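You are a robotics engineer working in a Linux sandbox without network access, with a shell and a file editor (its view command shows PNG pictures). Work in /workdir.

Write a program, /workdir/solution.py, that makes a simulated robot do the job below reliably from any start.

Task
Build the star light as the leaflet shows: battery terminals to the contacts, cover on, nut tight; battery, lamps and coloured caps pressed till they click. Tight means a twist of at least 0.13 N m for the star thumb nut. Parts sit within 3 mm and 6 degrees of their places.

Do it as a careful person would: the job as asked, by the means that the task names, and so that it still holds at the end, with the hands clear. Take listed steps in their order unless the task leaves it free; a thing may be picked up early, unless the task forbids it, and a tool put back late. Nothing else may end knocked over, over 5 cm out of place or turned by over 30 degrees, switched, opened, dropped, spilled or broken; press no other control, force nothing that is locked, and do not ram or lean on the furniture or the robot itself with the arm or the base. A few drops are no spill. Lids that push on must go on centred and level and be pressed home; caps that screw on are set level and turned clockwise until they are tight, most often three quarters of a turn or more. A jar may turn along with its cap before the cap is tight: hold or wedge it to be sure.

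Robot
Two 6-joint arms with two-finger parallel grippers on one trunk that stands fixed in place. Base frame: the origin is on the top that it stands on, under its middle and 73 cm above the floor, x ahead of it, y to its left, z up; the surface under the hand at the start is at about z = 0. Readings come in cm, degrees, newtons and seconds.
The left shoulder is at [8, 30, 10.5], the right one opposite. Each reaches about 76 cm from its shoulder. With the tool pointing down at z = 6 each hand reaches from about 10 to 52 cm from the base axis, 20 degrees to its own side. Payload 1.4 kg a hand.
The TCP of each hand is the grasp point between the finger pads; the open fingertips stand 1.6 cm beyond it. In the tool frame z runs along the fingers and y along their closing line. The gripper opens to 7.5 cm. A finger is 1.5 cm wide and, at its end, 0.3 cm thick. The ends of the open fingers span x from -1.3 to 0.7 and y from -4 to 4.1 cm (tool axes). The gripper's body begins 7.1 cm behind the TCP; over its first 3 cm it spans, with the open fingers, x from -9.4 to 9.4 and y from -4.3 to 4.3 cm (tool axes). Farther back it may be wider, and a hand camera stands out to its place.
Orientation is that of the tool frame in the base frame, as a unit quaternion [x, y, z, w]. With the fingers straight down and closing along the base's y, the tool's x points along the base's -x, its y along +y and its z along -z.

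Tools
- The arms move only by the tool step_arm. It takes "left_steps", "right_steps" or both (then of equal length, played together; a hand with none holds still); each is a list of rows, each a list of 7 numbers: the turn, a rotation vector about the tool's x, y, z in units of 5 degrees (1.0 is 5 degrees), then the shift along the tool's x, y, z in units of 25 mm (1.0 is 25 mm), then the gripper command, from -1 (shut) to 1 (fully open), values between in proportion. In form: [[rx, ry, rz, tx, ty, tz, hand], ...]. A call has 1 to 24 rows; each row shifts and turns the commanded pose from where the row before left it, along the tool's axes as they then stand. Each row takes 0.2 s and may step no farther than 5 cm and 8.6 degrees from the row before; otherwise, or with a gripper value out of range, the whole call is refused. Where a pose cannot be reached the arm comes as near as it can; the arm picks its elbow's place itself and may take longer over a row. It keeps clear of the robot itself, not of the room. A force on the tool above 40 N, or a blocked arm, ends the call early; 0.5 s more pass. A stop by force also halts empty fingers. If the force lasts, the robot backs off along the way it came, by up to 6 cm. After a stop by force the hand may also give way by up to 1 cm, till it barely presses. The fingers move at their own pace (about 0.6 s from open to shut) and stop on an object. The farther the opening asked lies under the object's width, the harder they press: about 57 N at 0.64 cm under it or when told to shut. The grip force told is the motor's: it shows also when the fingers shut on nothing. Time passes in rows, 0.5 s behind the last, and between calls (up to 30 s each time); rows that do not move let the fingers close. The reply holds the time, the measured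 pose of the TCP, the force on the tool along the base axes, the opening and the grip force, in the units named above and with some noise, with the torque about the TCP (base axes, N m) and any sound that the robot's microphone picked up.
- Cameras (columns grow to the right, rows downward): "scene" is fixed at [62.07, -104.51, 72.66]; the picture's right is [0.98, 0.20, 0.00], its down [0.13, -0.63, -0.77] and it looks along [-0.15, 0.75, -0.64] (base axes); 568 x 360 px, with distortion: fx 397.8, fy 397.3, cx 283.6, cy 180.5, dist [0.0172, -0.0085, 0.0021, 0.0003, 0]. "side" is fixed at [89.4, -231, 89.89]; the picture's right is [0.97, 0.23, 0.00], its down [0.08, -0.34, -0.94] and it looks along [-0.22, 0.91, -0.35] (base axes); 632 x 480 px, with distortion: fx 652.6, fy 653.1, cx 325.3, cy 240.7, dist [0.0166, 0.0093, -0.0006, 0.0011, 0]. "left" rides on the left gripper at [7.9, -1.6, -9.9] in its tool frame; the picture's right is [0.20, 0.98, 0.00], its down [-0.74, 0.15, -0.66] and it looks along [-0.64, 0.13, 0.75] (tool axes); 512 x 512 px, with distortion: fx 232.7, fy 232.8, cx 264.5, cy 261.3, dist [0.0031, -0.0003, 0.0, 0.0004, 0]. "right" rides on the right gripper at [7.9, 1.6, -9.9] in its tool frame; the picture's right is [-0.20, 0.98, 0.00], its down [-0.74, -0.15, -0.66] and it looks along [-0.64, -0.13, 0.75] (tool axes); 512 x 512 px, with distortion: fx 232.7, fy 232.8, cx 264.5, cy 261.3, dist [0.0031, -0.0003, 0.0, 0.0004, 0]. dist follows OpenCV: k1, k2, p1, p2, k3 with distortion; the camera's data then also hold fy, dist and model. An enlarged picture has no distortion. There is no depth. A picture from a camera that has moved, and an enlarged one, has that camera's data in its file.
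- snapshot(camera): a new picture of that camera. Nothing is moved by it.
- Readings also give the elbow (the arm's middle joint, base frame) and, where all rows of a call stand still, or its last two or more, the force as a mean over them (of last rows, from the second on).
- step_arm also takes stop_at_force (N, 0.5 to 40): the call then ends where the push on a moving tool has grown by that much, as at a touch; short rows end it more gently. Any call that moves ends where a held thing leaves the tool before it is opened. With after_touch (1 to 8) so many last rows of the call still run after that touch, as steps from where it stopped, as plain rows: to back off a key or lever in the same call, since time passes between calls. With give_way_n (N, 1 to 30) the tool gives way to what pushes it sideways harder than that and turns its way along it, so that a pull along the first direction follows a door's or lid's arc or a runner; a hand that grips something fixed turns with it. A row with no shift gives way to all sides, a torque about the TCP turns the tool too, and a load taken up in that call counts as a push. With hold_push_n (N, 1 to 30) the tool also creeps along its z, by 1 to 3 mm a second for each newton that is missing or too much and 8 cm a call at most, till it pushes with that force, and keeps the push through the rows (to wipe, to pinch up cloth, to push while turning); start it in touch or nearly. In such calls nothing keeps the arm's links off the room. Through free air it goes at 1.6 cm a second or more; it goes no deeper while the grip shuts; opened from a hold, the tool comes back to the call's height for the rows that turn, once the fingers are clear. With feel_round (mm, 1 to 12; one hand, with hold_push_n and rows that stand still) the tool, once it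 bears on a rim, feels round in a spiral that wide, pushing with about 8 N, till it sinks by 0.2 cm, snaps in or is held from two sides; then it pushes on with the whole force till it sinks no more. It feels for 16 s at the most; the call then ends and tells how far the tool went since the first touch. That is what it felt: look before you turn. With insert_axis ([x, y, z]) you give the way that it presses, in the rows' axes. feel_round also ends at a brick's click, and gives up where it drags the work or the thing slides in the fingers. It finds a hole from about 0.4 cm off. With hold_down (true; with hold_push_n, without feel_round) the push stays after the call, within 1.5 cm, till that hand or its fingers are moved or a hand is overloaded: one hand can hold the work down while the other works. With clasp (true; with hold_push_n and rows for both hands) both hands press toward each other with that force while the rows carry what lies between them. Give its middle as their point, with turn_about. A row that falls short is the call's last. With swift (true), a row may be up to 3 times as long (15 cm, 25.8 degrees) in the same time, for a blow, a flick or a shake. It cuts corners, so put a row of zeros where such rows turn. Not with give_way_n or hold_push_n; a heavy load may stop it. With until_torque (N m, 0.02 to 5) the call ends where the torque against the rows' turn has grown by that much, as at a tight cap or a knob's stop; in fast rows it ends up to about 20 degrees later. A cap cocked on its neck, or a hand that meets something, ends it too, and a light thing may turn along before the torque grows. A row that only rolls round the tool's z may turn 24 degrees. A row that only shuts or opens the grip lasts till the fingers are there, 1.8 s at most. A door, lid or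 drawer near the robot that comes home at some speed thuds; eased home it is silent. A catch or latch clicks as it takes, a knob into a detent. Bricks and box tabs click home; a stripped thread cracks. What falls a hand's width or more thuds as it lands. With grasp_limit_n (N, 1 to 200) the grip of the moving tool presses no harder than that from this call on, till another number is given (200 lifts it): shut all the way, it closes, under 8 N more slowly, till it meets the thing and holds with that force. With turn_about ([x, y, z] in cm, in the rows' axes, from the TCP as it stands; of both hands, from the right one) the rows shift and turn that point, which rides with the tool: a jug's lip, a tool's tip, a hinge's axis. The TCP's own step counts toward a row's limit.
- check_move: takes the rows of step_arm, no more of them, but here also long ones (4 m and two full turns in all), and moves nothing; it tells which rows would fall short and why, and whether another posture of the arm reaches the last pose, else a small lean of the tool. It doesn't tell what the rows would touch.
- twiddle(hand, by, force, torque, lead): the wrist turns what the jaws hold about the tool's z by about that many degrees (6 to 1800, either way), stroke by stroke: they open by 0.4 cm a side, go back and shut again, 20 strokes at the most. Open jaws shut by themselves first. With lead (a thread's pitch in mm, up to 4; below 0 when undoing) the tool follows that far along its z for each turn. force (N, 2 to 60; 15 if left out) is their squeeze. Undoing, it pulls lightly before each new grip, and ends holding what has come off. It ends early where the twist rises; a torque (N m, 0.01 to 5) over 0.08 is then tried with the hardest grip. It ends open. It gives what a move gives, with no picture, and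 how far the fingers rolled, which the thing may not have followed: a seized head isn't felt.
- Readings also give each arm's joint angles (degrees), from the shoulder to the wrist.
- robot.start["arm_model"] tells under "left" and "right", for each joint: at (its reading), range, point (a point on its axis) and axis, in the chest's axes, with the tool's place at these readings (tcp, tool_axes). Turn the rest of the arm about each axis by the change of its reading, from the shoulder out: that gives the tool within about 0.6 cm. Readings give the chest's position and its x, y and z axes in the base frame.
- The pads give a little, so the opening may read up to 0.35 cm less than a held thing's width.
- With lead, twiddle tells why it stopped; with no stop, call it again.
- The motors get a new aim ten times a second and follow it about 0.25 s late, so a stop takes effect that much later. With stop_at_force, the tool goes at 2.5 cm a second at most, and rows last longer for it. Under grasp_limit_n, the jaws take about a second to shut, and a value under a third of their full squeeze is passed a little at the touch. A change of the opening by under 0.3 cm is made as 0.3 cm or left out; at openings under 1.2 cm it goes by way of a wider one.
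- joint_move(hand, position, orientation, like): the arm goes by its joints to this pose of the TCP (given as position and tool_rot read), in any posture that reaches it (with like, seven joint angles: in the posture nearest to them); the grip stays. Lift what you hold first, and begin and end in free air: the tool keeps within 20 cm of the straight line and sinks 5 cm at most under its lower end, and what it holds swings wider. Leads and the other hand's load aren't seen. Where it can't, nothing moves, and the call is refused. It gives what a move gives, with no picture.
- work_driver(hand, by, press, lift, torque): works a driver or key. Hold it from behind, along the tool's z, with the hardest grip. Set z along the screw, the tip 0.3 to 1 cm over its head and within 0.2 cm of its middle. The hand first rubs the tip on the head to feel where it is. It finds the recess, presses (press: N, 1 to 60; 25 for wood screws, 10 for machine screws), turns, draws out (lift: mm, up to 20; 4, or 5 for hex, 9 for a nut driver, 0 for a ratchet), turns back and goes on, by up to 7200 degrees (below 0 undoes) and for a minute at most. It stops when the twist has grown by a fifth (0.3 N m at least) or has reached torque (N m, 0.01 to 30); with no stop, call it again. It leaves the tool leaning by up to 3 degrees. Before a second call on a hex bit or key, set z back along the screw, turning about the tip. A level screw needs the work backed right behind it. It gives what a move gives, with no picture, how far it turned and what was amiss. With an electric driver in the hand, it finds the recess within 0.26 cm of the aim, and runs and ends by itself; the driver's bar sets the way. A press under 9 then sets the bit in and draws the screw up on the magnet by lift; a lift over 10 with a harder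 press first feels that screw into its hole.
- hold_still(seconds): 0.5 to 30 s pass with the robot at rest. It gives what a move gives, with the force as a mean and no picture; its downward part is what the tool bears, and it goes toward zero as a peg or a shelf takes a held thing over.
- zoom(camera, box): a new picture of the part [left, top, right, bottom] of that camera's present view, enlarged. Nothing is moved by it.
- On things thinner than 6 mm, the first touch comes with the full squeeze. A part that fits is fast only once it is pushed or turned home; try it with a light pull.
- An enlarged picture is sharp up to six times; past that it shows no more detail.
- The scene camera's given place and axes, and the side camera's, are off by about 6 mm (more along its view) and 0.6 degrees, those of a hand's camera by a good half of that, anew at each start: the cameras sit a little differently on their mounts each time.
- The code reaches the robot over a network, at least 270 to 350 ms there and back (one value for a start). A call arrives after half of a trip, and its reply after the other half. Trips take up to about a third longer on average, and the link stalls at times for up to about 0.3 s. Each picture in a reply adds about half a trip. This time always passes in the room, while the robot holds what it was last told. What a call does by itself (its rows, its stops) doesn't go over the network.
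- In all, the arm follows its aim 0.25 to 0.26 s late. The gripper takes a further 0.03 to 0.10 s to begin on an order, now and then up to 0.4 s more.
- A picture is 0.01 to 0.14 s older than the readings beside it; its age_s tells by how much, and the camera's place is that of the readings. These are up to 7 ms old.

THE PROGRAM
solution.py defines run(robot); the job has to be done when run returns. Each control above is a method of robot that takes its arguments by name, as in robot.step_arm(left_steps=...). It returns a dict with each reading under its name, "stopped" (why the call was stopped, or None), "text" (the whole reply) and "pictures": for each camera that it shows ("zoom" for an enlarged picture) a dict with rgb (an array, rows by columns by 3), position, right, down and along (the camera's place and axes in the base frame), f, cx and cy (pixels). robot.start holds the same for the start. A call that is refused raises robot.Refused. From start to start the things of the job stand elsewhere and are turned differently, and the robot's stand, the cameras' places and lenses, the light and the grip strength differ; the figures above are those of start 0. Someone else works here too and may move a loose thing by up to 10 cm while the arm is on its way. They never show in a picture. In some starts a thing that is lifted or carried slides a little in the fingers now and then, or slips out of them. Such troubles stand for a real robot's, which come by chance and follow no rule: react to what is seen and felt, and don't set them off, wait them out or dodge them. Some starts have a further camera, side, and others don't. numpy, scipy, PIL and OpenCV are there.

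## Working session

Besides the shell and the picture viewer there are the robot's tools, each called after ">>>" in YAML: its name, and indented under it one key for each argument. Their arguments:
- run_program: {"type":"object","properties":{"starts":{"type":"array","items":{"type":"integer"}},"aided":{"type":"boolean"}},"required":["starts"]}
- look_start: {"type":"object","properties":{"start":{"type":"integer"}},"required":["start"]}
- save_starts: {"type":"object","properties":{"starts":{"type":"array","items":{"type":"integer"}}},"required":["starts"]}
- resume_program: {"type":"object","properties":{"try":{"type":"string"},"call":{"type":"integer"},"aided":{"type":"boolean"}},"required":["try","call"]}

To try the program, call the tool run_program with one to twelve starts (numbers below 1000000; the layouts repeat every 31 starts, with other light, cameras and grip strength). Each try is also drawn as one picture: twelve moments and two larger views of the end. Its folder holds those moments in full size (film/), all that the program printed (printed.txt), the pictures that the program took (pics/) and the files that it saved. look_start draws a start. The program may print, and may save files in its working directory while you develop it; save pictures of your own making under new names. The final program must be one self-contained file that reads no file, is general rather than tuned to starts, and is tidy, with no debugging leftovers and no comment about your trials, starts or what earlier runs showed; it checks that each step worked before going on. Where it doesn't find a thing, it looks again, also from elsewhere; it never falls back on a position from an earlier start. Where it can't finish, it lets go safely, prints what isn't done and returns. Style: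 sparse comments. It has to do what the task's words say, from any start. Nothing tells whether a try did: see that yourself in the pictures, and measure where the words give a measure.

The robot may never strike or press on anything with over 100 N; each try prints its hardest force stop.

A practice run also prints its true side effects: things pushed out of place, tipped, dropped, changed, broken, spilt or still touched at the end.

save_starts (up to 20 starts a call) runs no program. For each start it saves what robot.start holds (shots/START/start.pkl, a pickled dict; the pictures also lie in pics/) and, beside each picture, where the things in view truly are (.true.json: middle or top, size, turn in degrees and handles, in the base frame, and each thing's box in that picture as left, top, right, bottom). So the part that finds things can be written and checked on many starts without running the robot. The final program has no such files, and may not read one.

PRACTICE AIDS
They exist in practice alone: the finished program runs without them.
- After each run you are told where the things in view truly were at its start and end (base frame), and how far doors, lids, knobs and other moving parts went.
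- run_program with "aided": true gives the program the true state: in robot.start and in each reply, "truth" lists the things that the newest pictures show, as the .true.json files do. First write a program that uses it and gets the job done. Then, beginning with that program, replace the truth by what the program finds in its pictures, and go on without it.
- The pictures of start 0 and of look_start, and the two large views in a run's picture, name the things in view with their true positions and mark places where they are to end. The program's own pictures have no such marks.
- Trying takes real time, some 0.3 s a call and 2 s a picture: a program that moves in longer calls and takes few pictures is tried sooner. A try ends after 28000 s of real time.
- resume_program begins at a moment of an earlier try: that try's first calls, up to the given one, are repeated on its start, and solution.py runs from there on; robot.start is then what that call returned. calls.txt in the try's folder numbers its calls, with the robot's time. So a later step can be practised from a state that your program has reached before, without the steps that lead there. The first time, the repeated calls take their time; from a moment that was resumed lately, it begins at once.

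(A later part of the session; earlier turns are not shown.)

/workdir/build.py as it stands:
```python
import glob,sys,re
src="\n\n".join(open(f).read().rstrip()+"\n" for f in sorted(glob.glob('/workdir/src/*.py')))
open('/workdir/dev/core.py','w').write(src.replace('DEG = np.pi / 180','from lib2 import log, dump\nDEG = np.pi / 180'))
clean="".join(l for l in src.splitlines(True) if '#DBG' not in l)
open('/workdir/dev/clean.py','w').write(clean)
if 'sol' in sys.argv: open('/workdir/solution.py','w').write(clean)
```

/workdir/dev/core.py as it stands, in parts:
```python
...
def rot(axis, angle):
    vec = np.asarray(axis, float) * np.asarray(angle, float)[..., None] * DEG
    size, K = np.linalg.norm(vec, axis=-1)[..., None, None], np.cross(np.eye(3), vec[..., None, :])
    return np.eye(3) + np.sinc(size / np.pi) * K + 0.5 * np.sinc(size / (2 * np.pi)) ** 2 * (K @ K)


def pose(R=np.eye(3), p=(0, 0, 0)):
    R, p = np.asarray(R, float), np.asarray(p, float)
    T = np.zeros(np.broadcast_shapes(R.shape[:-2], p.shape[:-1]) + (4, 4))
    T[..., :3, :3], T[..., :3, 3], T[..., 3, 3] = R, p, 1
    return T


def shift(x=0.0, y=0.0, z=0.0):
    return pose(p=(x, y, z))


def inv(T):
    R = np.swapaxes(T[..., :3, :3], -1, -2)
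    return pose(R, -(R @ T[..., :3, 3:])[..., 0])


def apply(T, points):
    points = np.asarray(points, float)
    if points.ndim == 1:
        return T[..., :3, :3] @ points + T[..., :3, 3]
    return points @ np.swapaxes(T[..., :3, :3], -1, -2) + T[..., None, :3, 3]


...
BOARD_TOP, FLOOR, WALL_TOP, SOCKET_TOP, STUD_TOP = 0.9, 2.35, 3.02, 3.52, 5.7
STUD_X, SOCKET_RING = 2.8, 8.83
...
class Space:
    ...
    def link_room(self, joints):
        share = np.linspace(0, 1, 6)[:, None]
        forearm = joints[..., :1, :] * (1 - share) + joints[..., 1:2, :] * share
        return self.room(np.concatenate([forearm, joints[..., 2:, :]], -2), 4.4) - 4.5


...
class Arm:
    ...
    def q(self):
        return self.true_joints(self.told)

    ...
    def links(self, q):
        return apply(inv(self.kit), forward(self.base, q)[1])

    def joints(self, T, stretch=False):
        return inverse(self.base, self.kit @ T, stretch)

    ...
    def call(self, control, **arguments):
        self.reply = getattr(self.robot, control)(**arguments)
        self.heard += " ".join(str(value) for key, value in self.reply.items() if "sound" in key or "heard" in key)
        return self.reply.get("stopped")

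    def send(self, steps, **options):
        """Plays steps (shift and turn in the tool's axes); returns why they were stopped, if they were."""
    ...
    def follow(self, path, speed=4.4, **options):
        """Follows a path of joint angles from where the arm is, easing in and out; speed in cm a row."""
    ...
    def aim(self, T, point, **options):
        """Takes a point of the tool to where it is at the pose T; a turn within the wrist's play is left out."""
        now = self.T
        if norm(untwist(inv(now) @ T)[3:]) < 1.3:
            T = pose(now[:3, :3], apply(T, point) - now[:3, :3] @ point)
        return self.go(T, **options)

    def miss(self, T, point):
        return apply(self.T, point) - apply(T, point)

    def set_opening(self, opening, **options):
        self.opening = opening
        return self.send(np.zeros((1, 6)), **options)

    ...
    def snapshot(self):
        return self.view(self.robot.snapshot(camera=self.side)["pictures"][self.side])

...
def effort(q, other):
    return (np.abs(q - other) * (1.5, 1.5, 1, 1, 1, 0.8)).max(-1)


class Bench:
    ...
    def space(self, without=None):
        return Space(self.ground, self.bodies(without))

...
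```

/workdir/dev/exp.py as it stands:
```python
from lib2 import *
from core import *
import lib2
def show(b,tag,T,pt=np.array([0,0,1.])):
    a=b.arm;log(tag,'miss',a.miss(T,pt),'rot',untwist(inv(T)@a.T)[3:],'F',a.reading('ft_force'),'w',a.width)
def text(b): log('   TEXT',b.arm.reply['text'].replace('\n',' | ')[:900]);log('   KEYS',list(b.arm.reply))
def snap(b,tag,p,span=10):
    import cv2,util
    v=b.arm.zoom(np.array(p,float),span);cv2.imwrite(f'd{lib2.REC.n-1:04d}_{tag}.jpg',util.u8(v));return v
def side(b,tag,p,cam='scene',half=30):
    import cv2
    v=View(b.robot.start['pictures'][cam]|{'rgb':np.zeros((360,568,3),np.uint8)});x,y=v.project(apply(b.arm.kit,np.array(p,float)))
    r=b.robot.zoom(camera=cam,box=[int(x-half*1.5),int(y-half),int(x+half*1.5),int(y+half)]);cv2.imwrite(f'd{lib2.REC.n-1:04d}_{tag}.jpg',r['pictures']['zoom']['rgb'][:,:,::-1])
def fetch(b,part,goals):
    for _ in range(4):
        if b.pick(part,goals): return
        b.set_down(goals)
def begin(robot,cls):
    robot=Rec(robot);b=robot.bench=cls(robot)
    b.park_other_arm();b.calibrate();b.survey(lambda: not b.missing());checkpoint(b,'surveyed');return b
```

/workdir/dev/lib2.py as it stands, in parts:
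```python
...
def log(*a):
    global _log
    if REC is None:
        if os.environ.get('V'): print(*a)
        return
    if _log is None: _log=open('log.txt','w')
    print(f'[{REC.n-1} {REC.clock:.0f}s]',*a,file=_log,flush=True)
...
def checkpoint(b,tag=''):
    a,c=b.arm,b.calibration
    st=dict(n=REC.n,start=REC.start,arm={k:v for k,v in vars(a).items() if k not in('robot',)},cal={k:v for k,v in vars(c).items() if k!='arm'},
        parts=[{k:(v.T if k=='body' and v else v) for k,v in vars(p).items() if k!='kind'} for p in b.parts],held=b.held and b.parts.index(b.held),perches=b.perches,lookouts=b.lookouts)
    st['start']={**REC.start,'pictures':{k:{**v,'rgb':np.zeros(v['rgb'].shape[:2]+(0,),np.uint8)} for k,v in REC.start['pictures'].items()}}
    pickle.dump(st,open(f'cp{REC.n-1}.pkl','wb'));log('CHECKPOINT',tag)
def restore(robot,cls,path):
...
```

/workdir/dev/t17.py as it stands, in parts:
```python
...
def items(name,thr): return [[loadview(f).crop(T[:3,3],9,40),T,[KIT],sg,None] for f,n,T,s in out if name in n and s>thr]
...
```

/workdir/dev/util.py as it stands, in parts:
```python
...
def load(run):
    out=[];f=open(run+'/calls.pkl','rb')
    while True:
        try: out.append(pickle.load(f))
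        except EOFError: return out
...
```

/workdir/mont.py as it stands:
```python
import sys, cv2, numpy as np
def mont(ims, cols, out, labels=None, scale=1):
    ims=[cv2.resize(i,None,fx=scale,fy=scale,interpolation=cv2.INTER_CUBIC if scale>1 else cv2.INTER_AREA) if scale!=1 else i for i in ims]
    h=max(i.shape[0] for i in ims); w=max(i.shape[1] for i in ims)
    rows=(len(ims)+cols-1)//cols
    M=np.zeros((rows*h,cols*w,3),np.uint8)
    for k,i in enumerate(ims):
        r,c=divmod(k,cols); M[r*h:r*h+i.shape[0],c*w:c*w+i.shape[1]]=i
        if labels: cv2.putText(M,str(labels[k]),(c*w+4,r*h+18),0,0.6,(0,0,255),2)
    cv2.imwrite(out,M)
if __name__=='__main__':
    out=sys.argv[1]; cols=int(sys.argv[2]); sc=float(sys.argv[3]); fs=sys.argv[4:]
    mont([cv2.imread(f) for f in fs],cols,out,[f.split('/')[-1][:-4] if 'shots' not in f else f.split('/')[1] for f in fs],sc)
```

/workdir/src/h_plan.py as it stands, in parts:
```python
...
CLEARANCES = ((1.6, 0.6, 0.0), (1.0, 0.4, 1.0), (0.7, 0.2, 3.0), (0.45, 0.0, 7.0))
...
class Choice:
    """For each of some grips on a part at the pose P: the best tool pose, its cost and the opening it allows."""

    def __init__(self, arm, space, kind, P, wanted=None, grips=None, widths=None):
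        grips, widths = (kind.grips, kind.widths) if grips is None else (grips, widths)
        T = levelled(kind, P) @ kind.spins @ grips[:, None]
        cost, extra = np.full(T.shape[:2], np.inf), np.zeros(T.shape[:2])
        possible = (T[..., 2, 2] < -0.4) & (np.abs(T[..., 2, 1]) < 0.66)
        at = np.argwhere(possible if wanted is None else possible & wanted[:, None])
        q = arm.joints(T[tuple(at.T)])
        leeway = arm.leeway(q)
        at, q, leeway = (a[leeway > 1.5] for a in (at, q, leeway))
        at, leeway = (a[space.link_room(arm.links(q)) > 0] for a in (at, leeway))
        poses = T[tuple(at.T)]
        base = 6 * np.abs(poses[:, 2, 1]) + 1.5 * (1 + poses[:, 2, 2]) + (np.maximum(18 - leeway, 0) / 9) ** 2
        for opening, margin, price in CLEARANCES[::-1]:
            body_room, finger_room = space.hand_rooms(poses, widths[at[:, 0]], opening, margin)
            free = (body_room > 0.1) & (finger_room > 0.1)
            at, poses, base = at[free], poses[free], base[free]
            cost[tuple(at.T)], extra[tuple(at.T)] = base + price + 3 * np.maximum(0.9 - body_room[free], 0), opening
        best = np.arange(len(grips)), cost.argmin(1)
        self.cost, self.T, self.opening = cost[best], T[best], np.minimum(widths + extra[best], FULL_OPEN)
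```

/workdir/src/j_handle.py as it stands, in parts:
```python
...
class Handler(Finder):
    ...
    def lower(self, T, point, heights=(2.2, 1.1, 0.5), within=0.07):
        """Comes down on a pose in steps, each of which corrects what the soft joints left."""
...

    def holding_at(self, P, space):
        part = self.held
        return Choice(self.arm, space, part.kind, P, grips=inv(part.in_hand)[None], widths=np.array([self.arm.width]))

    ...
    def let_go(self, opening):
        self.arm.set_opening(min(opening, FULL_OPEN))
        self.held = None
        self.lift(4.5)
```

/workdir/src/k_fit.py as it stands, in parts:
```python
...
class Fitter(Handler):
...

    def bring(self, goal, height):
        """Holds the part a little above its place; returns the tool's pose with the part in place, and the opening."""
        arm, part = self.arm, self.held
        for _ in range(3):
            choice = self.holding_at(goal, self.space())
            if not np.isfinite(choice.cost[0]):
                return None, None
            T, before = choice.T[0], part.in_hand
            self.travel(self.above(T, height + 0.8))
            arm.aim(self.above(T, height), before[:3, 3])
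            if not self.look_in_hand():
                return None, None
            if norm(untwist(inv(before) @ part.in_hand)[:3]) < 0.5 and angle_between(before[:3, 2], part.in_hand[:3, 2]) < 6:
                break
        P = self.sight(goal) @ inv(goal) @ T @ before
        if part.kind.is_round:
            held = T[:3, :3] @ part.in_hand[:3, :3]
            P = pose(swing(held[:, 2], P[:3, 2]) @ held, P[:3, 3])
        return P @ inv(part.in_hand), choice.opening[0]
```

View /workdir/m.png

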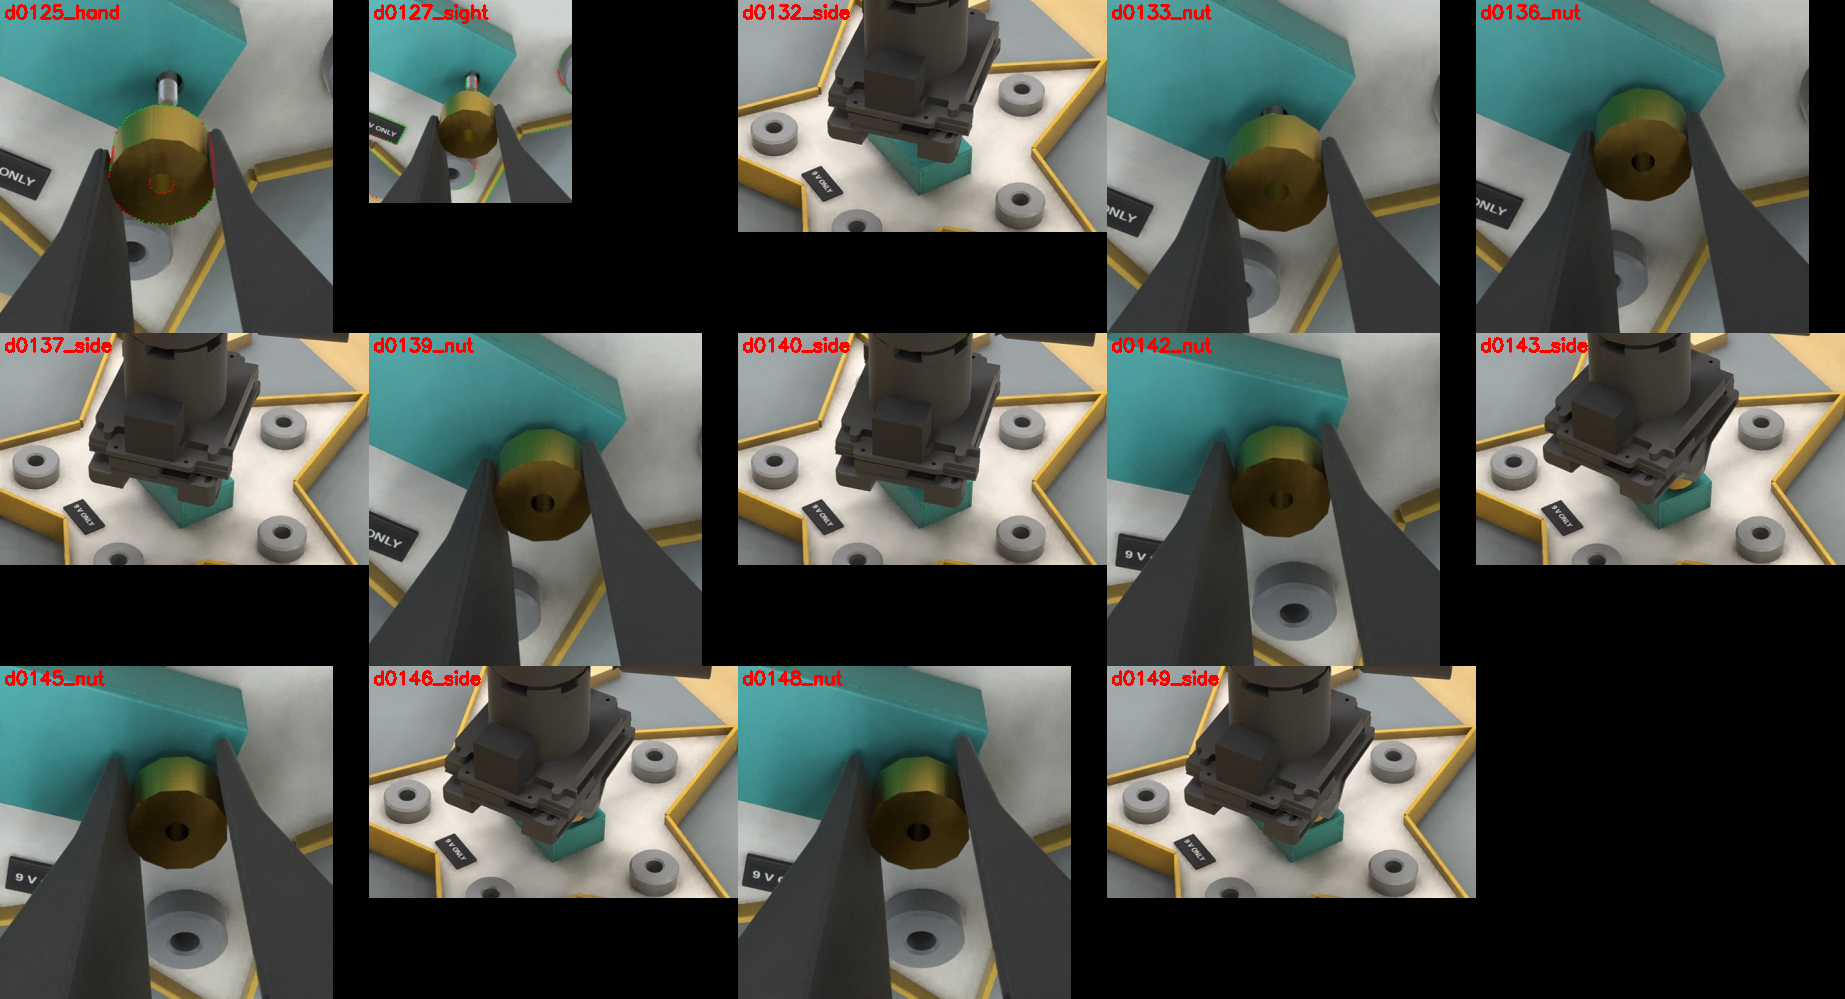

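```bash
cd /workdir && python3 - <<'EOF'
p='src/h_plan.py';s=open(p).read()
s=s.replace("def __init__(self, arm, space, kind, P, wanted=None, grips=None, widths=None):","def __init__(self, arm, space, kind, P, wanted=None, grips=None, widths=None, roll=None):")
s=s.replace("""        at, leeway = (a[space.link_room(arm.links(q)) > 0] for a in (at, leeway))
""","""        at, q, leeway = (a[space.link_room(arm.links(q)) > 0] for a in (at, q, leeway))
""")
s=s.replace("""        for opening, margin, price in CLEARANCES[::-1]:
""","""        base += effort(q, arm.q) / 300 if roll is None else np.abs(q[:, 5] - roll) / 10
        for opening, margin, price in CLEARANCES[::-1]:
""")
open(p,'w').write(s)
p='src/j_handle.py';s=open(p).read()
s=s.replace("""    def holding_at(self, P, space):
        part = self.held
        return Choice(self.arm, space, part.kind, P, grips=inv(part.in_hand)[None], widths=np.array([self.arm.width]))""","""    def holding_at(self, P, space, roll=None):
        part = self.held
        return Choice(self.arm, space, part.kind, P, None, inv(part.in_hand)[None], np.array([self.arm.width]), roll)""")
open(p,'w').write(s)
p='src/k_fit.py';s=open(p).read()
s=s.replace("def bring(self, goal, height):","def bring(self, goal, height, roll=None):").replace("self.holding_at(goal, self.space())","self.holding_at(goal, self.space(), roll)")
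open(p,'w').write(s)
EOF
cat >> dev/exp.py <<'EOF'
def tx(b): 
    r=b.arm.reply;log('   R',{k.replace('right_',''):v for k,v in r.items() if not k.startswith('left') and k not in('text','pictures','chest position','chest axes','right_elbow','right_tool_rot','clock','right_ft_force','right_position')})
EOF
python3 build.py && cat > solution.py <<'EOF'
import sys; sys.path.insert(0,'/workdir/dev')
from exp import *
def run(robot):
    b=restore(robot,Fitter,'/workdir/runs/012_start7/cp122.pkl');arm=b.arm
    part=b.parts[2];goal=shift(STUD_X,0,STUD_TOP+.7)
    T,op=b.bring(goal,1.5,-60);pt=part.in_hand[:3,3]
    b.lower(T,pt,(.9,.4));side(b,'side',goal[:3,3]);snap(b,'nut',goal[:3,3],8)
    checkpoint(b,'nut low')
    arm.send(np.zeros((8,6)),hold_push_n=6);show(b,'push',T);tx(b)
    snap(b,'nut',goal[:3,3],8);side(b,'side',goal[:3,3])
    checkpoint(b,'nut down')
    for k in range(3):
        arm.call('twiddle',hand='right',by=720,force=15,torque=.2,lead=1.0);show(b,'tw',T);tx(b)
        snap(b,'nut',goal[:3,3],8);side(b,'side',goal[:3,3])
    b.let_go(5)
EOF
```

```text
(no output)
```

>>> resume_program:
  try: "012_start7"
  call: 122

```text
start 7: the program ran to its end; ended at 312 s after 25 calls; force stops 0; side effects: none; picture: runs/014_start7/film.png
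truly, at the start (base frame, cm): star battery cover middle [20.0, 7.6, 2.0], turned -64.0 degrees; block battery middle [22.5, -4.2, 1.8], turned 49.0 degrees; star thumb nut middle [17.4, -12.6, 1.6], turned 95.0 degrees; push-in lamp middle [7.4, 0.8, 0.8], turned -49.0 degrees; red lamp cap middle [63.1, -45.4, 2.8], turned 158.0 degrees; push-in lamp middle [12.2, -8.4, 1.7], turned 126.0 degrees; green lamp cap middle [55.3, -33.3, 2.8], turned 83.0 degrees; push-in lamp middle [17.1, -3.8, 1.7], turned 59.0 degrees; yellow lamp cap middle [63.4, -32.8, 2.8], turned 121.0 degrees; push-in lamp middle [21.8, -10.5, 1.7], turned 30.0 degrees; blue lamp cap middle [70.9, -34.8, 2.8], turned 175.0 degrees; push-in lamp middle [26.1, 9.0, 1.7], turned -45.0 degrees; pink lamp cap middle [53.1, -43.2, 2.8], turned 29.0 degrees; star light case middle [43.6, -17.2, 3.3], turned -45.0 degrees; star light kit board middle [43.3, -17.5, 1.1], turned -45.0 degrees; kraft party bag middle [46.3, 19.4, 5.9]
truly, at the end (base frame, cm): star battery cover middle [42.6, -18.4, 3.7], turned -47.0 degrees; star thumb nut middle [44.6, -20.3, 5.9], turned 7.0 degrees; push-in lamp middle [7.4, 0.8, 0.8], turned -49.0 degrees; red lamp cap middle [63.1, -45.4, 2.8], turned 157.0 degrees; push-in lamp middle [12.3, -8.4, 1.7], turned 126.0 degrees; green lamp cap middle [55.3, -33.2, 2.8], turned 83.0 degrees; push-in lamp middle [17.1, -3.8, 1.7], turned 59.0 degrees; yellow lamp cap middle [63.4, -32.8, 2.8], turned 121.0 degrees; push-in lamp middle [21.8, -10.5, 1.7], turned 30.0 degrees; blue lamp cap middle [70.9, -34.8, 2.8], turned 175.0 degrees; push-in lamp middle [26.1, 9.0, 1.7], turned -45.0 degrees; pink lamp cap middle [53.1, -43.2, 2.8], turned 29.0 degrees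; star light case middle [43.7, -17.3, 3.3], turned -45.0 degrees; star light kit board middle [43.3, -17.5, 1.1], turned -45.0 degrees; favour jar lid middle [57.6, 8.1, 8.1], turned 135.0 degrees; favour box middle [10.5, 58.1, 3.3], turned 50.0 degrees
```

```bash
cd /workdir && ./L 014_start7 "in hand" 700 | head -70; python3 mont.py m.png 5 0.65 runs/014_start7/d*.jpg; python3 - <<'EOF'
import sys;sys.path.insert(0,'/workdir/dev')
from util import *
for c in load('/workdir/runs/014_start7'):
    if c[1]=='twiddle': print([l for l in c[3]['text'].split('\n') if not l.startswith(('left','chest','right_'))])
EOF
```

```text
[125 211s] in hand nut 0.31 0.5 [ 0.16 -0.15 -0.1 0.22 -1.63 -21.28] at [ 0.06 -0.12 1.03] 2.31
[127 211s] sight 0.77 726 [ 0.05 0.14 -0.02 -0.03 0.08 0.14]
[128 214s] lower 0.9 [ 0.07 -0.02 1.15] [-0.35 -1.17 -0.85] [-5.9 -2.8 -2.8]
[129 215s] lower 0.4 [-0.08 0.14 0.4 ] [-0.27 -0.69 -0.92] [0.8 0. 1.2]
[130 216s] lower+ [-0.02 0.11 0.33] [-0.18 -0.62 -0.76]
[131 217s] lower+ [-0.03 0.02 0.23] [-0.34 -0.6 -0.76]
[133 217s] CHECKPOINT nut low
[134 221s] push miss [-0.04 -0.16 -0.2 ] rot [-0.11 -0.15 -0.85] F [5.3 2.5 6.5] w 2.31
[134 221s] R {'stopped': None, 'mean force': [4.68, 2.16, 5.66], 'torque': [0.04, 0.03, 0.03], 'grip_width': 2.31, 'grasp_force': 20.2, 'joint angles': [19.7, 34.6, 0.0, 70.7, 76.0, 90.0, -58.1], "right joints allow a turn about the tool's z of": [180.0, -60.0]}
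[136 221s] CHECKPOINT nut down
[137 253s] STOP twiddle the arm has no room for the strokes
[137 253s] tw miss [-0.14 0.44 -0.83] rot [ -0.39 1.42 165.26] F [3.7 1. 0.9] w 2.22
[137 253s] R {'stopped': 'the arm has no room for the strokes', 'torque': [0.01, -0.12, 0.04], 'grip_width': 2.22, 'grasp_force': 13.9, 'joint angles': [8.7, 28.9, 0.0, 80.6, 72.4, 89.9, 96.9], 'fingers rolled': 205.0, 'strokes': 5}
[140 280s] STOP twiddle the arm has no room for the strokes
[140 280s] tw miss [-0.26 0.85 -1.08] rot [ -1.53 0.6 175.16] F [-0.3 1.2 1. ] w 2.31
[140 280s] R {'stopped': 'the arm has no room for the strokes', 'torque': [0.01, -0.13, 0.04], 'grip_width': 2.31, 'grasp_force': 15.3, 'joint angles': [9.3, 27.1, 0.0, 83.9, 70.1, 89.5, 107.3], 'fingers rolled': 6.0, 'strokes': 3}
[143 309s] STOP twiddle the arm has no room for the strokes
[143 309s] tw miss [-0.35 1.15 -1.35] rot [ 2.8 -1.35 -178.96] F [ 5.3 1.2 -0.3] w 2.18
[143 309s] R {'stopped': 'the arm has no room for the strokes', 'torque': [-0.03, -0.04, 0.04], 'grip_width': 2.18, 'grasp_force': 16.2, 'joint angles': [9.4, 26.6, 0.0, 85.5, 69.0, 88.5, 113.4], 'fingers rolled': 3.0, 'strokes': 3}
['clock: 253.2', 'fingers rolled: 205.0', 'strokes: 5', 'stopped: the arm has no room for the strokes']
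['clock: 280.2', 'fingers rolled: 6.0', 'strokes: 3', 'stopped: the arm has no room for the strokes']
['clock: 308.6', 'fingers rolled: 3.0', 'strokes: 3', 'stopped: the arm has no room for the strokes']
```

```bash
cd /workdir && cat >> dev/exp.py <<'EOF'
def truth(b,*names):
    r=b.robot.snapshot(camera='right');t=r.get('truth')
    if isinstance(t,dict): t=sum((v for v in t.values() if isinstance(v,list)),[])
    log('   TRUTH',[{k:v for k,v in x.items() if k not in('box','size','handles','boxes')} for x in t if any(n in x['name'] for n in names)])
EOF
cat > solution.py <<'EOF'
import sys; sys.path.insert(0,'/workdir/dev')
from exp import *
def run(robot):
    b=restore(robot,Fitter,'/workdir/runs/012_start7/cp122.pkl');arm=b.arm
    part=b.parts[2];goal=shift(STUD_X,0,STUD_TOP+.7)
    T,op=b.bring(goal,1.5,-100);pt=part.in_hand[:3,3]
    b.lower(T,pt,(.9,.4))
    arm.send(np.zeros((3,6)),hold_push_n=8,feel_round=3);show(b,'feel',T,pt);tx(b);truth(b,'nut','case')
    log(str(b.robot.snapshot(camera='right').get('truth'))[:600])
    checkpoint(b,'nut down')
    axis=apply(T,pt)
    def about(a,dz): 
        return pose(p=axis)@pose(rot(Z,-a),(0*a)[:,None]+np.outer(dz,Z))@pose(p=-axis)@T
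    z=arm.miss(T,pt)[2]+.15
    for k in range(9):
        a=np.linspace(0,205,42)
        for part_ in (a[1:21],a[21:]):
            st=arm.follow(arm.joints(about(part_,z-part_/360*.1)),until_torque=.2);show(b,f'stroke {k}',T,pt);tx(b)
            if st: break
        z=z-.057
        truth(b,'nut','case')
        if st: break
        arm.set_opening(3.6)
        arm.follow(arm.joints(about(a[::-1],z+0*a)));arm.aim(shift(z=z)@T,pt);show(b,'back',T,pt)
        arm.set_opening(0,grasp_limit_n=15)
    snap(b,'nut',goal[:3,3],8)
    b.let_go(5);truth(b,'nut','case','cover');snap(b,'nut',goal[:3,3],8)
EOF
```

```text
(no output)
```

>>> resume_program:
  try: "012_start7"
  call: 122
  aided: true

```text
start 7: the program ran to its end; ended at 418 s after 89 calls; force stops 0; side effects: none; picture: runs/015_start7/film.png
truly, at the start (base frame, cm): star battery cover middle [20.0, 7.6, 2.0], turned -64.0 degrees; block battery middle [22.5, -4.2, 1.8], turned 49.0 degrees; star thumb nut middle [17.4, -12.6, 1.6], turned 95.0 degrees; push-in lamp middle [7.4, 0.8, 0.8], turned -49.0 degrees; red lamp cap middle [63.1, -45.4, 2.8], turned 158.0 degrees; push-in lamp middle [12.2, -8.4, 1.7], turned 126.0 degrees; green lamp cap middle [55.3, -33.3, 2.8], turned 83.0 degrees; push-in lamp middle [17.1, -3.8, 1.7], turned 59.0 degrees; yellow lamp cap middle [63.4, -32.8, 2.8], turned 121.0 degrees; push-in lamp middle [21.8, -10.5, 1.7], turned 30.0 degrees; blue lamp cap middle [70.9, -34.8, 2.8], turned 175.0 degrees; push-in lamp middle [26.1, 9.0, 1.7], turned -45.0 degrees; pink lamp cap middle [53.1, -43.2, 2.8], turned 29.0 degrees; star light case middle [43.6, -17.2, 3.3], turned -45.0 degrees; star light kit board middle [43.3, -17.5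, 1.1], turned -45.0 degrees; kraft party bag middle [46.3, 19.4, 5.9]
truly, at the end (base frame, cm): star battery cover middle [42.7, -18.0, 3.7], turned -45.0 degrees; star thumb nut middle [44.6, -20.0, 5.6], turned -105.0 degrees; push-in lamp middle [7.4, 0.8, 0.8], turned -49.0 degrees; red lamp cap middle [63.1, -45.4, 2.8], turned 157.0 degrees; push-in lamp middle [12.2, -8.4, 1.7], turned 126.0 degrees; green lamp cap middle [55.3, -33.3, 2.8], turned 83.0 degrees; push-in lamp middle [17.1, -3.8, 1.7], turned 59.0 degrees; yellow lamp cap middle [63.4, -32.8, 2.8], turned 121.0 degrees; push-in lamp middle [21.8, -10.5, 1.7], turned 30.0 degrees; blue lamp cap middle [70.9, -34.8, 2.8], turned 175.0 degrees; push-in lamp middle [26.1, 9.0, 1.7], turned -45.0 degrees; pink lamp cap middle [53.1, -43.2, 2.8], turned 29.0 degrees; star light case middle [43.7, -17.0, 3.3], turned -45.0 degrees; star light kit board middle [43.3, -17.5, 1.1], turned -45.0 degrees; favour box middle [10.5, 58.1, 3.3], turned 50.0 degrees; favour jar lid middle [57.6, 8.1, 8.1], turned 135.0 degrees
```

```bash
cd /workdir && ./L 015_start7 "in hand" 400 | head -90
```

```text
[126 213s] in hand nut 0.29 0.49 [ 0.18 -0.09 -0.1 0.86 -2.44 -0.07] at [ 0.06 -0.11 1.02] 2.31
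[128 213s] sight 0.8 885 [ 0.07 0.09 -0.03 0.14 0.1 -0.04]
[129 216s] lower 0.9 [0.01 0.04 0.91] [ 0.1 -0.67 -1.19] [2.5 1.4 0.3]
[130 217s] lower 0.4 [-0.06 -0.09 0.44] [-0.1 0.27 -0.26] [1.3 0.1 0.8]
[131 218s] lower+ [-0.04 0.02 0.42] [ 0.18 0.49 -0.1 ]
[132 227s] STOP step_arm stopped in row 3 (right hand): it sank and bears again, or is held from two sides; the commanded pose is now the measured one
[132 227s] feel miss [ 0.09 0.11 -0.76] rot [1.27 2.79 0.11] F [0.4 0.5 2.1] w 2.3
[132 227s] R {'stopped': 'stopped in row 3 (right hand): it sank and bears again, or is held from two sides; the commanded pose is now the measured one', 'mean force': [-1.05, 0.76, 8.16], 'torque': [0.08, 0.05, 0.01], 'grip_width': 2.3, 'grasp_force': 20.9, 'joint angles': [22.4, 26.6, 0.0, 85.0, 67.9, 93.9, -94.6], "right joints allow a turn about the tool's z of": [220.0, -20.0], 'the right too
[133 227s] TRUTH [{'name': 'star thumb nut', 'centre': [44.4, -20.3, 6.0], 'yaw': -160.0, 'tilt': 0, 'foot_top_z': [5.3, 6.7]}, {'name': 'star light case', 'centre': [43.5, -17.3, 3.3], 'yaw': -45.0, 'tilt': 0, 'foot_top_z': [0.9, 5.7]}]
[134 227s] [{'name': 'star battery cover', 'centre': [42.5, -18.3, 3.7], 'size': [8.0, 4.0, 2.3], 'yaw': -45.0, 'tilt': 0, 'foot_top_z': [2.5, 4.8]}, {'name': 'star thumb nut', 'centre': [44.4, -20.3, 6.0], 'size': [2.4, 2.4, 1.4], 'yaw': -160.0, 'tilt': 0, 'foot_top_z': [5.3, 6.7]}, {'name': 'push-in lamp', 'centre': [7.4, 0.8, 0.8], 'size': [1.6, 1.6, 3.0], 'yaw': -49.0, 'tilt': 90, 'foot_top_z'
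[134 227s] CHECKPOINT nut down
[135 233s] stroke 0 miss [-0.02 -0.15 -0.71] rot [-4.14 -0.89 98.29] F [-7.1 -1.5 -5.8] w 2.29
[135 233s] R {'stopped': None, 'torque': [0.06, 0.03, 0.04], 'grip_width': 2.29, 'grasp_force': 23.1, 'joint angles': [14.1, 43.0, 0.0, 58.2, 81.7, 88.5, -4.7], "right joints allow a turn about the tool's z of": [120.0, -120.0], 'truth': [{'name': 'star battery cover', 'centre': [42.5, -18.2, 3.7], 'size': [8.0, 4.0, 2.3], 'yaw': -45.0, 'tilt': 0, 'foot_top_z': [2.5, 4.8]}, {'name': 'star thumb nu
[136 237s] stroke 0 miss [-0.15 0.02 -0.74] rot [ 6.82 2.09 -154.57] F [4.4 1.5 1.8] w 2.29
[136 237s] R {'stopped': None, 'torque': [-0.09, -0.03, 0.1], 'grip_width': 2.29, 'grasp_force': 21.8, 'joint angles': [6.5, 26.0, 0.0, 85.4, 68.0, 86.5, 94.7], "right joints allow a turn about the tool's z of": [20.0, -220.0], 'truth': [{'name': 'star battery cover', 'centre': [42.5, -18.2, 3.7], 'size': [8.0, 4.0, 2.3], 'yaw': -45.0, 'tilt': 0, 'foot_top_z': [2.5, 4.8]}, {'name': 'star thumb nut
[137 237s] TRUTH [{'name': 'star thumb nut', 'centre': [44.4, -20.3, 5.9], 'yaw': -7.0, 'tilt': 0, 'foot_top_z': [5.2, 6.6]}, {'name': 'star light case', 'centre': [43.5, -17.2, 3.3], 'yaw': -45.0, 'tilt': 0, 'foot_top_z': [0.9, 5.7]}]
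[141 247s] back miss [ 0.1 0.06 -0.69] rot [ 0.18 0.08 -0.41] F [4.6 3.1 1.2] w 3.59
[143 253s] stroke 1 miss [ 0.18 0.14 -0.64] rot [-2.7 -1.99 98.12] F [-6.1 -1.6 0.7] w 2.18
[143 253s] R {'stopped': None, 'torque': [-0.01, 0.11, 0.09], 'grip_width': 2.18, 'grasp_force': 13.4, 'joint angles': [14.1, 42.2, 0.0, 59.0, 80.2, 88.6, -4.9], "right joints allow a turn about the tool's z of": [120.0, -120.0], 'truth': [{'name': 'star battery cover', 'centre': [42.7, -18.1, 3.7], 'size': [8.0, 4.0, 2.3], 'yaw': -44.0, 'tilt': 0, 'foot_top_z': [2.5, 4.8]}, {'name': 'star thumb n
[144 257s] stroke 1 miss [-0.02 0.07 -0.64] rot [ 6.16 1.95 -154.51] F [5.6 2.1 2.2] w 2.18
[144 257s] R {'stopped': None, 'torque': [-0.11, 0.01, 0.02], 'grip_width': 2.18, 'grasp_force': 13.8, 'joint angles': [6.6, 26.4, 0.0, 84.6, 68.5, 86.9, 94.8], "right joints allow a turn about the tool's z of": [20.0, -220.0], 'truth': [{'name': 'star battery cover', 'centre': [42.7, -18.1, 3.7], 'size': [8.0, 4.0, 2.3], 'yaw': -44.0, 'tilt': 0, 'foot_top_z': [2.5, 4.8]}, {'name': 'star thumb nut
[145 257s] TRUTH [{'name': 'star thumb nut', 'centre': [44.6, -20.2, 5.9], 'yaw': 157.0, 'tilt': 0, 'foot_top_z': [5.2, 6.6]}, {'name': 'star light case', 'centre': [43.7, -17.1, 3.3], 'yaw': -44.0, 'tilt': 0, 'foot_top_z': [0.9, 5.7]}]
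[149 268s] back miss [ 0. -0.13 -0.79] rot [-0.64 -0.34 -0.54] F [ 5.1 3.2 -0.4] w 3.58
[151 274s] stroke 2 miss [ 0.11 -0.03 -0.73] rot [-3.79 -1.75 98.55] F [5.7 1.7 0.1] w 2.29
[151 274s] R {'stopped': None, 'torque': [-0.03, 0.1, 0.06], 'grip_width': 2.29, 'grasp_force': 14.9, 'joint angles': [13.8, 42.7, 0.0, 58.7, 80.9, 88.1, -4.6], "right joints allow a turn about the tool's z of": [120.0, -120.0], 'truth': [{'name': 'star battery cover', 'centre': [42.6, -18.2, 3.7], 'size': [8.0, 4.0, 2.3], 'yaw': -45.0, 'tilt': 0, 'foot_top_z': [2.5, 4.8]}, {'name': 'star thumb nu
[152 278s] stroke 2 miss [-0.06 -0. -0.77] rot [ 6.19 2.29 -154.26] F [5.8 0.7 0. ] w 2.29
[152 278s] R {'stopped': None, 'torque': [-0.03, 0.05, 0.08], 'grip_width': 2.29, 'grasp_force': 14.7, 'joint angles': [6.5, 25.9, 0.0, 85.5, 67.7, 86.8, 95.1], "right joints allow a turn about the tool's z of": [20.0, -220.0], 'truth': [{'name': 'star battery cover', 'centre': [42.6, -18.2, 3.7], 'size': [8.0, 4.0, 2.3], 'yaw': -45.0, 'tilt': 0, 'foot_top_z': [2.5, 4.8]}, {'name': 'star thumb nut
[153 278s] TRUTH [{'name': 'star thumb nut', 'centre': [44.5, -20.2, 5.8], 'yaw': -11.0, 'tilt': 0, 'foot_top_z': [5.1, 6.6]}, {'name': 'star light case', 'centre': [43.6, -17.1, 3.3], 'yaw': -45.0, 'tilt': 0, 'foot_top_z': [0.9, 5.7]}]
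[157 288s] back miss [-0.09 -0.21 -0.84] rot [-0.57 0.17 -0.43] F [5.1 2.2 0.2] w 3.59
[159 294s] stroke 3 miss [ 0. -0.01 -0.8 ] rot [-3.96 -1.32 98.3 ] F [-8.3 -2.6 -0.5] w 2.29
[159 294s] R {'stopped': None, 'torque': [0.01, -0.05, 0.05], 'grip_width': 2.29, 'grasp_force': 10.9, 'joint angles': [14.0, 42.9, 0.0, 58.5, 81.2, 88.3, -4.7], "right joints allow a turn about the tool's z of": [120.0, -120.0], 'truth': [{'name': 'star battery cover', 'centre': [42.6, -18.1, 3.7], 'size': [8.0, 4.0, 2.3], 'yaw': -45.0, 'tilt': 0, 'foot_top_z': [2.5, 4.8]}, {'name': 'star thumb n
[160 298s] stroke 3 miss [-0.17 0.13 -0.83] rot [ 6.68 2.17 -154.57] F [ 5.3 1.5 -0.4] w 2.27
[160 298s] R {'stopped': None, 'torque': [0.0, -0.01, 0.06], 'grip_width': 2.27, 'grasp_force': 10.4, 'joint angles': [6.6, 26.2, 0.0, 85.4, 67.7, 86.5, 94.8], "right joints allow a turn about the tool's z of": [20.0, -220.0], 'truth': [{'name': 'star battery cover', 'centre': [42.6, -18.1, 3.7], 'size': [8.0, 4.0, 2.3], 'yaw': -45.0, 'tilt': 0, 'foot_top_z': [2.5, 4.8]}, {'name': 'star thumb nut'
[161 298s] TRUTH [{'name': 'star thumb nut', 'centre': [44.6, -20.2, 5.8], 'yaw': 150.0, 'tilt': 0, 'foot_top_z': [5.1, 6.5]}, {'name': 'star light case', 'centre': [43.6, -17.1, 3.3], 'yaw': -45.0, 'tilt': 0, 'foot_top_z': [0.9, 5.7]}]
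[165 308s] back miss [-0.05 -0.11 -0.85] rot [-0.45 -0.05 -0.27] F [ 3.6 1.4 -0.8] w 3.58
[167 314s] stroke 4 miss [-0.02 -0.03 -0.83] rot [-3.85 -1.39 98.3 ] F [-7.7 -2.1 -1.4] w 2.3
[167 314s] R {'stopped': None, 'torque': [0.05, 0.08, 0.08], 'grip_width': 2.3, 'grasp_force': 13.0, 'joint angles': [14.0, 42.8, 0.0, 58.7, 81.0, 88.3, -4.7], "right joints allow a turn about the tool's z of": [120.0, -120.0], 'truth': [{'name': 'star battery cover', 'centre': [42.6, -18.1, 3.7], 'size': [8.0, 4.0, 2.3], 'yaw': -44.0, 'tilt': 0, 'foot_top_z': [2.5, 4.8]}, {'name': 'star thumb nut
[168 318s] stroke 4 miss [-0.2 0.16 -0.87] rot [ 6.65 1.83 -154.66] F [5.2 1.6 0.2] w 2.3
[168 318s] R {'stopped': None, 'torque': [-0.02, -0.1, 0.06], 'grip_width': 2.3, 'grasp_force': 12.7, 'joint angles': [6.7, 26.5, 0.0, 85.0, 68.1, 86.5, 94.8], "right joints allow a turn about the tool's z of": [20.0, -220.0], 'truth': [{'name': 'star battery cover', 'centre': [42.6, -18.1, 3.7], 'size': [8.0, 4.0, 2.3], 'yaw': -44.0, 'tilt': 0, 'foot_top_z': [2.5, 4.8]}, {'name': 'star thumb nut'
[169 318s] TRUTH [{'name': 'star thumb nut', 'centre': [44.5, -20.1, 5.8], 'yaw': -55.0, 'tilt': 0, 'foot_top_z': [5.1, 6.5]}, {'name': 'star light case', 'centre': [43.6, -17.0, 3.3], 'yaw': -44.0, 'tilt': 0, 'foot_top_z': [0.9, 5.7]}]
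[173 329s] back miss [-0.07 -0.16 -0.87] rot [-0.57 0.17 -0.37] F [4.8 2.4 0.7] w 3.6
[175 335s] stroke 5 miss [-0.13 -0.22 -0.84] rot [-4.49 -1.14 99.22] F [-0.3 0. -0.4] w 2.2
[175 335s] R {'stopped': None, 'torque': [-0.01, -0.07, 0.02], 'grip_width': 2.2, 'grasp_force': 14.2, 'joint angles': [13.9, 42.8, 0.0, 58.9, 81.3, 88.1, -3.9], "right joints allow a turn about the tool's z of": [120.0, -120.0], 'truth': [{'name': 'star battery cover', 'centre': [42.6, -18.1, 3.7], 'size': [8.0, 4.0, 2.3], 'yaw': -45.0, 'tilt': 0, 'foot_top_z': [2.5, 4.8]}, {'name': 'star thumb n
[176 339s] stroke 5 miss [-0.28 0.27 -0.91] rot [ 7.54 2.6 -155.58] F [4.5 1.9 2. ] w 2.18
[176 339s] R {'stopped': None, 'torque': [-0.13, -0.01, 0.06], 'grip_width': 2.18, 'grasp_force': 13.9, 'joint angles': [6.6, 26.2, 0.0, 85.6, 67.3, 85.9, 93.8], "right joints allow a turn about the tool's z of": [20.0, -220.0], 'truth': [{'name': 'star battery cover', 'centre': [42.6, -18.1, 3.7], 'size': [8.0, 4.0, 2.3], 'yaw': -45.0, 'tilt': 0, 'foot_top_z': [2.5, 4.8]}, {'name': 'star thumb nu
[177 339s] TRUTH [{'name': 'star thumb nut', 'centre': [44.5, -20.1, 5.7], 'yaw': 113.0, 'tilt': 0, 'foot_top_z': [5.0, 6.4]}, {'name': 'star light case', 'centre': [43.6, -17.1, 3.3], 'yaw': -45.0, 'tilt': 0, 'foot_top_z': [0.9, 5.7]}]
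[181 350s] back miss [ 0.02 -0.14 -0.94] rot [-0.33 0.55 -0.11] F [5.4 2. 0.5] w 3.59
[183 355s] stroke 6 miss [-0.12 -0.16 -0.92] rot [-3.77 -1.28 98.08] F [7.6 1.3 5.6] w 2.33
[183 355s] R {'stopped': None, 'torque': [0.04, 0.08, 0.07], 'grip_width': 2.33, 'grasp_force': 13.0, 'joint angles': [14.1, 42.2, 0.0, 59.8, 80.5, 88.4, -4.7], "right joints allow a turn about the tool's z of": [120.0, -120.0], 'truth': [{'name': 'star battery cover', 'centre': [42.6, -18.1, 3.7], 'size': [8.0, 4.0, 2.3], 'yaw': -45.0, 'tilt': 0, 'foot_top_z': [2.5, 4.8]}, {'name': 'star thumb nu
[184 359s] stroke 6 miss [-0.36 0.23 -0.95] rot [ 7.47 2.23 -154.46] F [5. 0.7 2.7] w 2.33
[184 359s] R {'stopped': None, 'torque': [0.02, -0.01, 0.05], 'grip_width': 2.33, 'grasp_force': 12.9, 'joint angles': [6.6, 26.1, 0.0, 85.8, 67.4, 85.9, 95.0], "right joints allow a turn about the tool's z of": [20.0, -220.0], 'truth': [{'name': 'star battery cover', 'centre': [42.6, -18.1, 3.7], 'size': [8.0, 4.0, 2.3], 'yaw': -45.0, 'tilt': 0, 'foot_top_z': [2.5, 4.8]}, {'name': 'star thumb nut
[185 359s] TRUTH [{'name': 'star thumb nut', 'centre': [44.5, -20.1, 5.7], 'yaw': -93.0, 'tilt': 0, 'foot_top_z': [5.0, 6.4]}, {'name': 'star light case', 'centre': [43.5, -17.1, 3.3], 'yaw': -45.0, 'tilt': 0, 'foot_top_z': [0.9, 5.7]}]
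[189 370s] back miss [ 0.16 -0.16 -1.01] rot [-0.42 0.62 -0.52] F [5.9 2.4 0. ] w 3.63
[191 377s] stroke 7 miss [-0.01 0.15 -1.04] rot [-4.04 -1.42 98.29] F [-8.6 -2.7 0. ] w 2.2
[191 377s] R {'stopped': None, 'torque': [0.07, -0.05, 0.04], 'grip_width': 2.2, 'grasp_force': 13.4, 'joint angles': [14.1, 43.5, 0.0, 58.0, 81.2, 88.2, -4.6], "right joints allow a turn about the tool's z of": [120.0, -110.0], 'truth': [{'name': 'star battery cover', 'centre': [43.0, -17.9, 3.7], 'size': [8.0, 4.0, 2.3], 'yaw': -44.0, 'tilt': 0, 'foot_top_z': [2.5, 4.8]}, {'name': 'star thumb nu
[192 381s] stroke 7 miss [-0.19 0.61 -1.02] rot [ 7.34 3.46 -154.91] F [6.3 3. 0.2] w 2.21
[192 381s] R {'stopped': None, 'torque': [0.0, 0.0, 0.04], 'grip_width': 2.21, 'grasp_force': 13.9, 'joint angles': [6.8, 26.2, 0.0, 85.9, 66.2, 85.9, 94.6], "right joints allow a turn about the tool's z of": [20.0, -220.0], 'truth': [{'name': 'star battery cover', 'centre': [42.9, -17.9, 3.7], 'size': [8.0, 4.0, 2.3], 'yaw': -44.0, 'tilt': 0, 'foot_top_z': [2.5, 4.8]}, {'name': 'star thumb nut', 
[193 381s] TRUTH [{'name': 'star thumb nut', 'centre': [44.9, -19.9, 5.6], 'yaw': 67.0, 'tilt': 0, 'foot_top_z': [4.9, 6.3]}, {'name': 'star light case', 'centre': [43.9, -16.9, 3.3], 'yaw': -44.0, 'tilt': 0, 'foot_top_z': [0.9, 5.7]}]
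[197 391s] back miss [ 0.09 -0.13 -0.98] rot [-0.36 0.3 -0.27] F [6.1 1.2 0.2] w 3.61
[199 397s] stroke 8 miss [-0.04 -0.03 -1.12] rot [-3.76 -1.93 98.89] F [-5.6 0. 0.4] w 2.18
[199 397s] R {'stopped': None, 'torque': [-0.08, -0.11, 0.05], 'grip_width': 2.18, 'grasp_force': 15.9, 'joint angles': [13.9, 42.3, 0.0, 60.1, 79.8, 88.1, -4.1], "right joints allow a turn about the tool's z of": [120.0, -120.0], 'truth': [{'name': 'star battery cover', 'centre': [42.8, -18.0, 3.7], 'size': [8.0, 4.0, 2.3], 'yaw': -44.0, 'tilt': 0, 'foot_top_z': [2.5, 4.8]}, {'name': 'star thumb 
[200 401s] stroke 8 miss [-0.24 0.28 -1.11] rot [ 7.35 1.75 -154.8 ] F [6.6 1.7 1.8] w 2.18
[200 401s] R {'stopped': None, 'torque': [-0.07, -0.15, 0.03], 'grip_width': 2.18, 'grasp_force': 16.7, 'joint angles': [6.6, 26.8, 0.0, 85.2, 67.7, 86.1, 94.7], "right joints allow a turn about the tool's z of": [20.0, -220.0], 'truth': [{'name': 'star battery cover', 'centre': [42.8, -18.0, 3.7], 'size': [8.0, 4.0, 2.3], 'yaw': -44.0, 'tilt': 0, 'foot_top_z': [2.5, 4.8]}, {'name': 'star thumb nu
[201 401s] TRUTH [{'name': 'star thumb nut', 'centre': [44.7, -20.0, 5.6], 'yaw': -112.0, 'tilt': 0, 'foot_top_z': [4.9, 6.3]}, {'name': 'star light case', 'centre': [43.8, -17.0, 3.3], 'yaw': -44.0, 'tilt': 0, 'foot_top_z': [0.9, 5.7]}]
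[205 412s] back miss [ 0.01 -0.16 -1.12] rot [-0.54 0.01 -0.27] F [ 2.8 1.2 -1. ] w 3.59
[210 417s] TRUTH [{'name': 'star battery cover', 'centre': [42.7, -18.0, 3.7], 'yaw': -45.0, 'tilt': 0, 'foot_top_z': [2.5, 4.8]}, {'name': 'star thumb nut', 'centre': [44.6, -20.0, 5.6], 'yaw': -105.0, 'tilt': 0, 'foot_top_z': [4.9, 6.3]}, {'name': 'star light case', 'centre': [43.7, -17.0, 3.3], 'yaw': -45.0, 'tilt': 0, 'foot_top_z': [0.9, 5.7]}]
```

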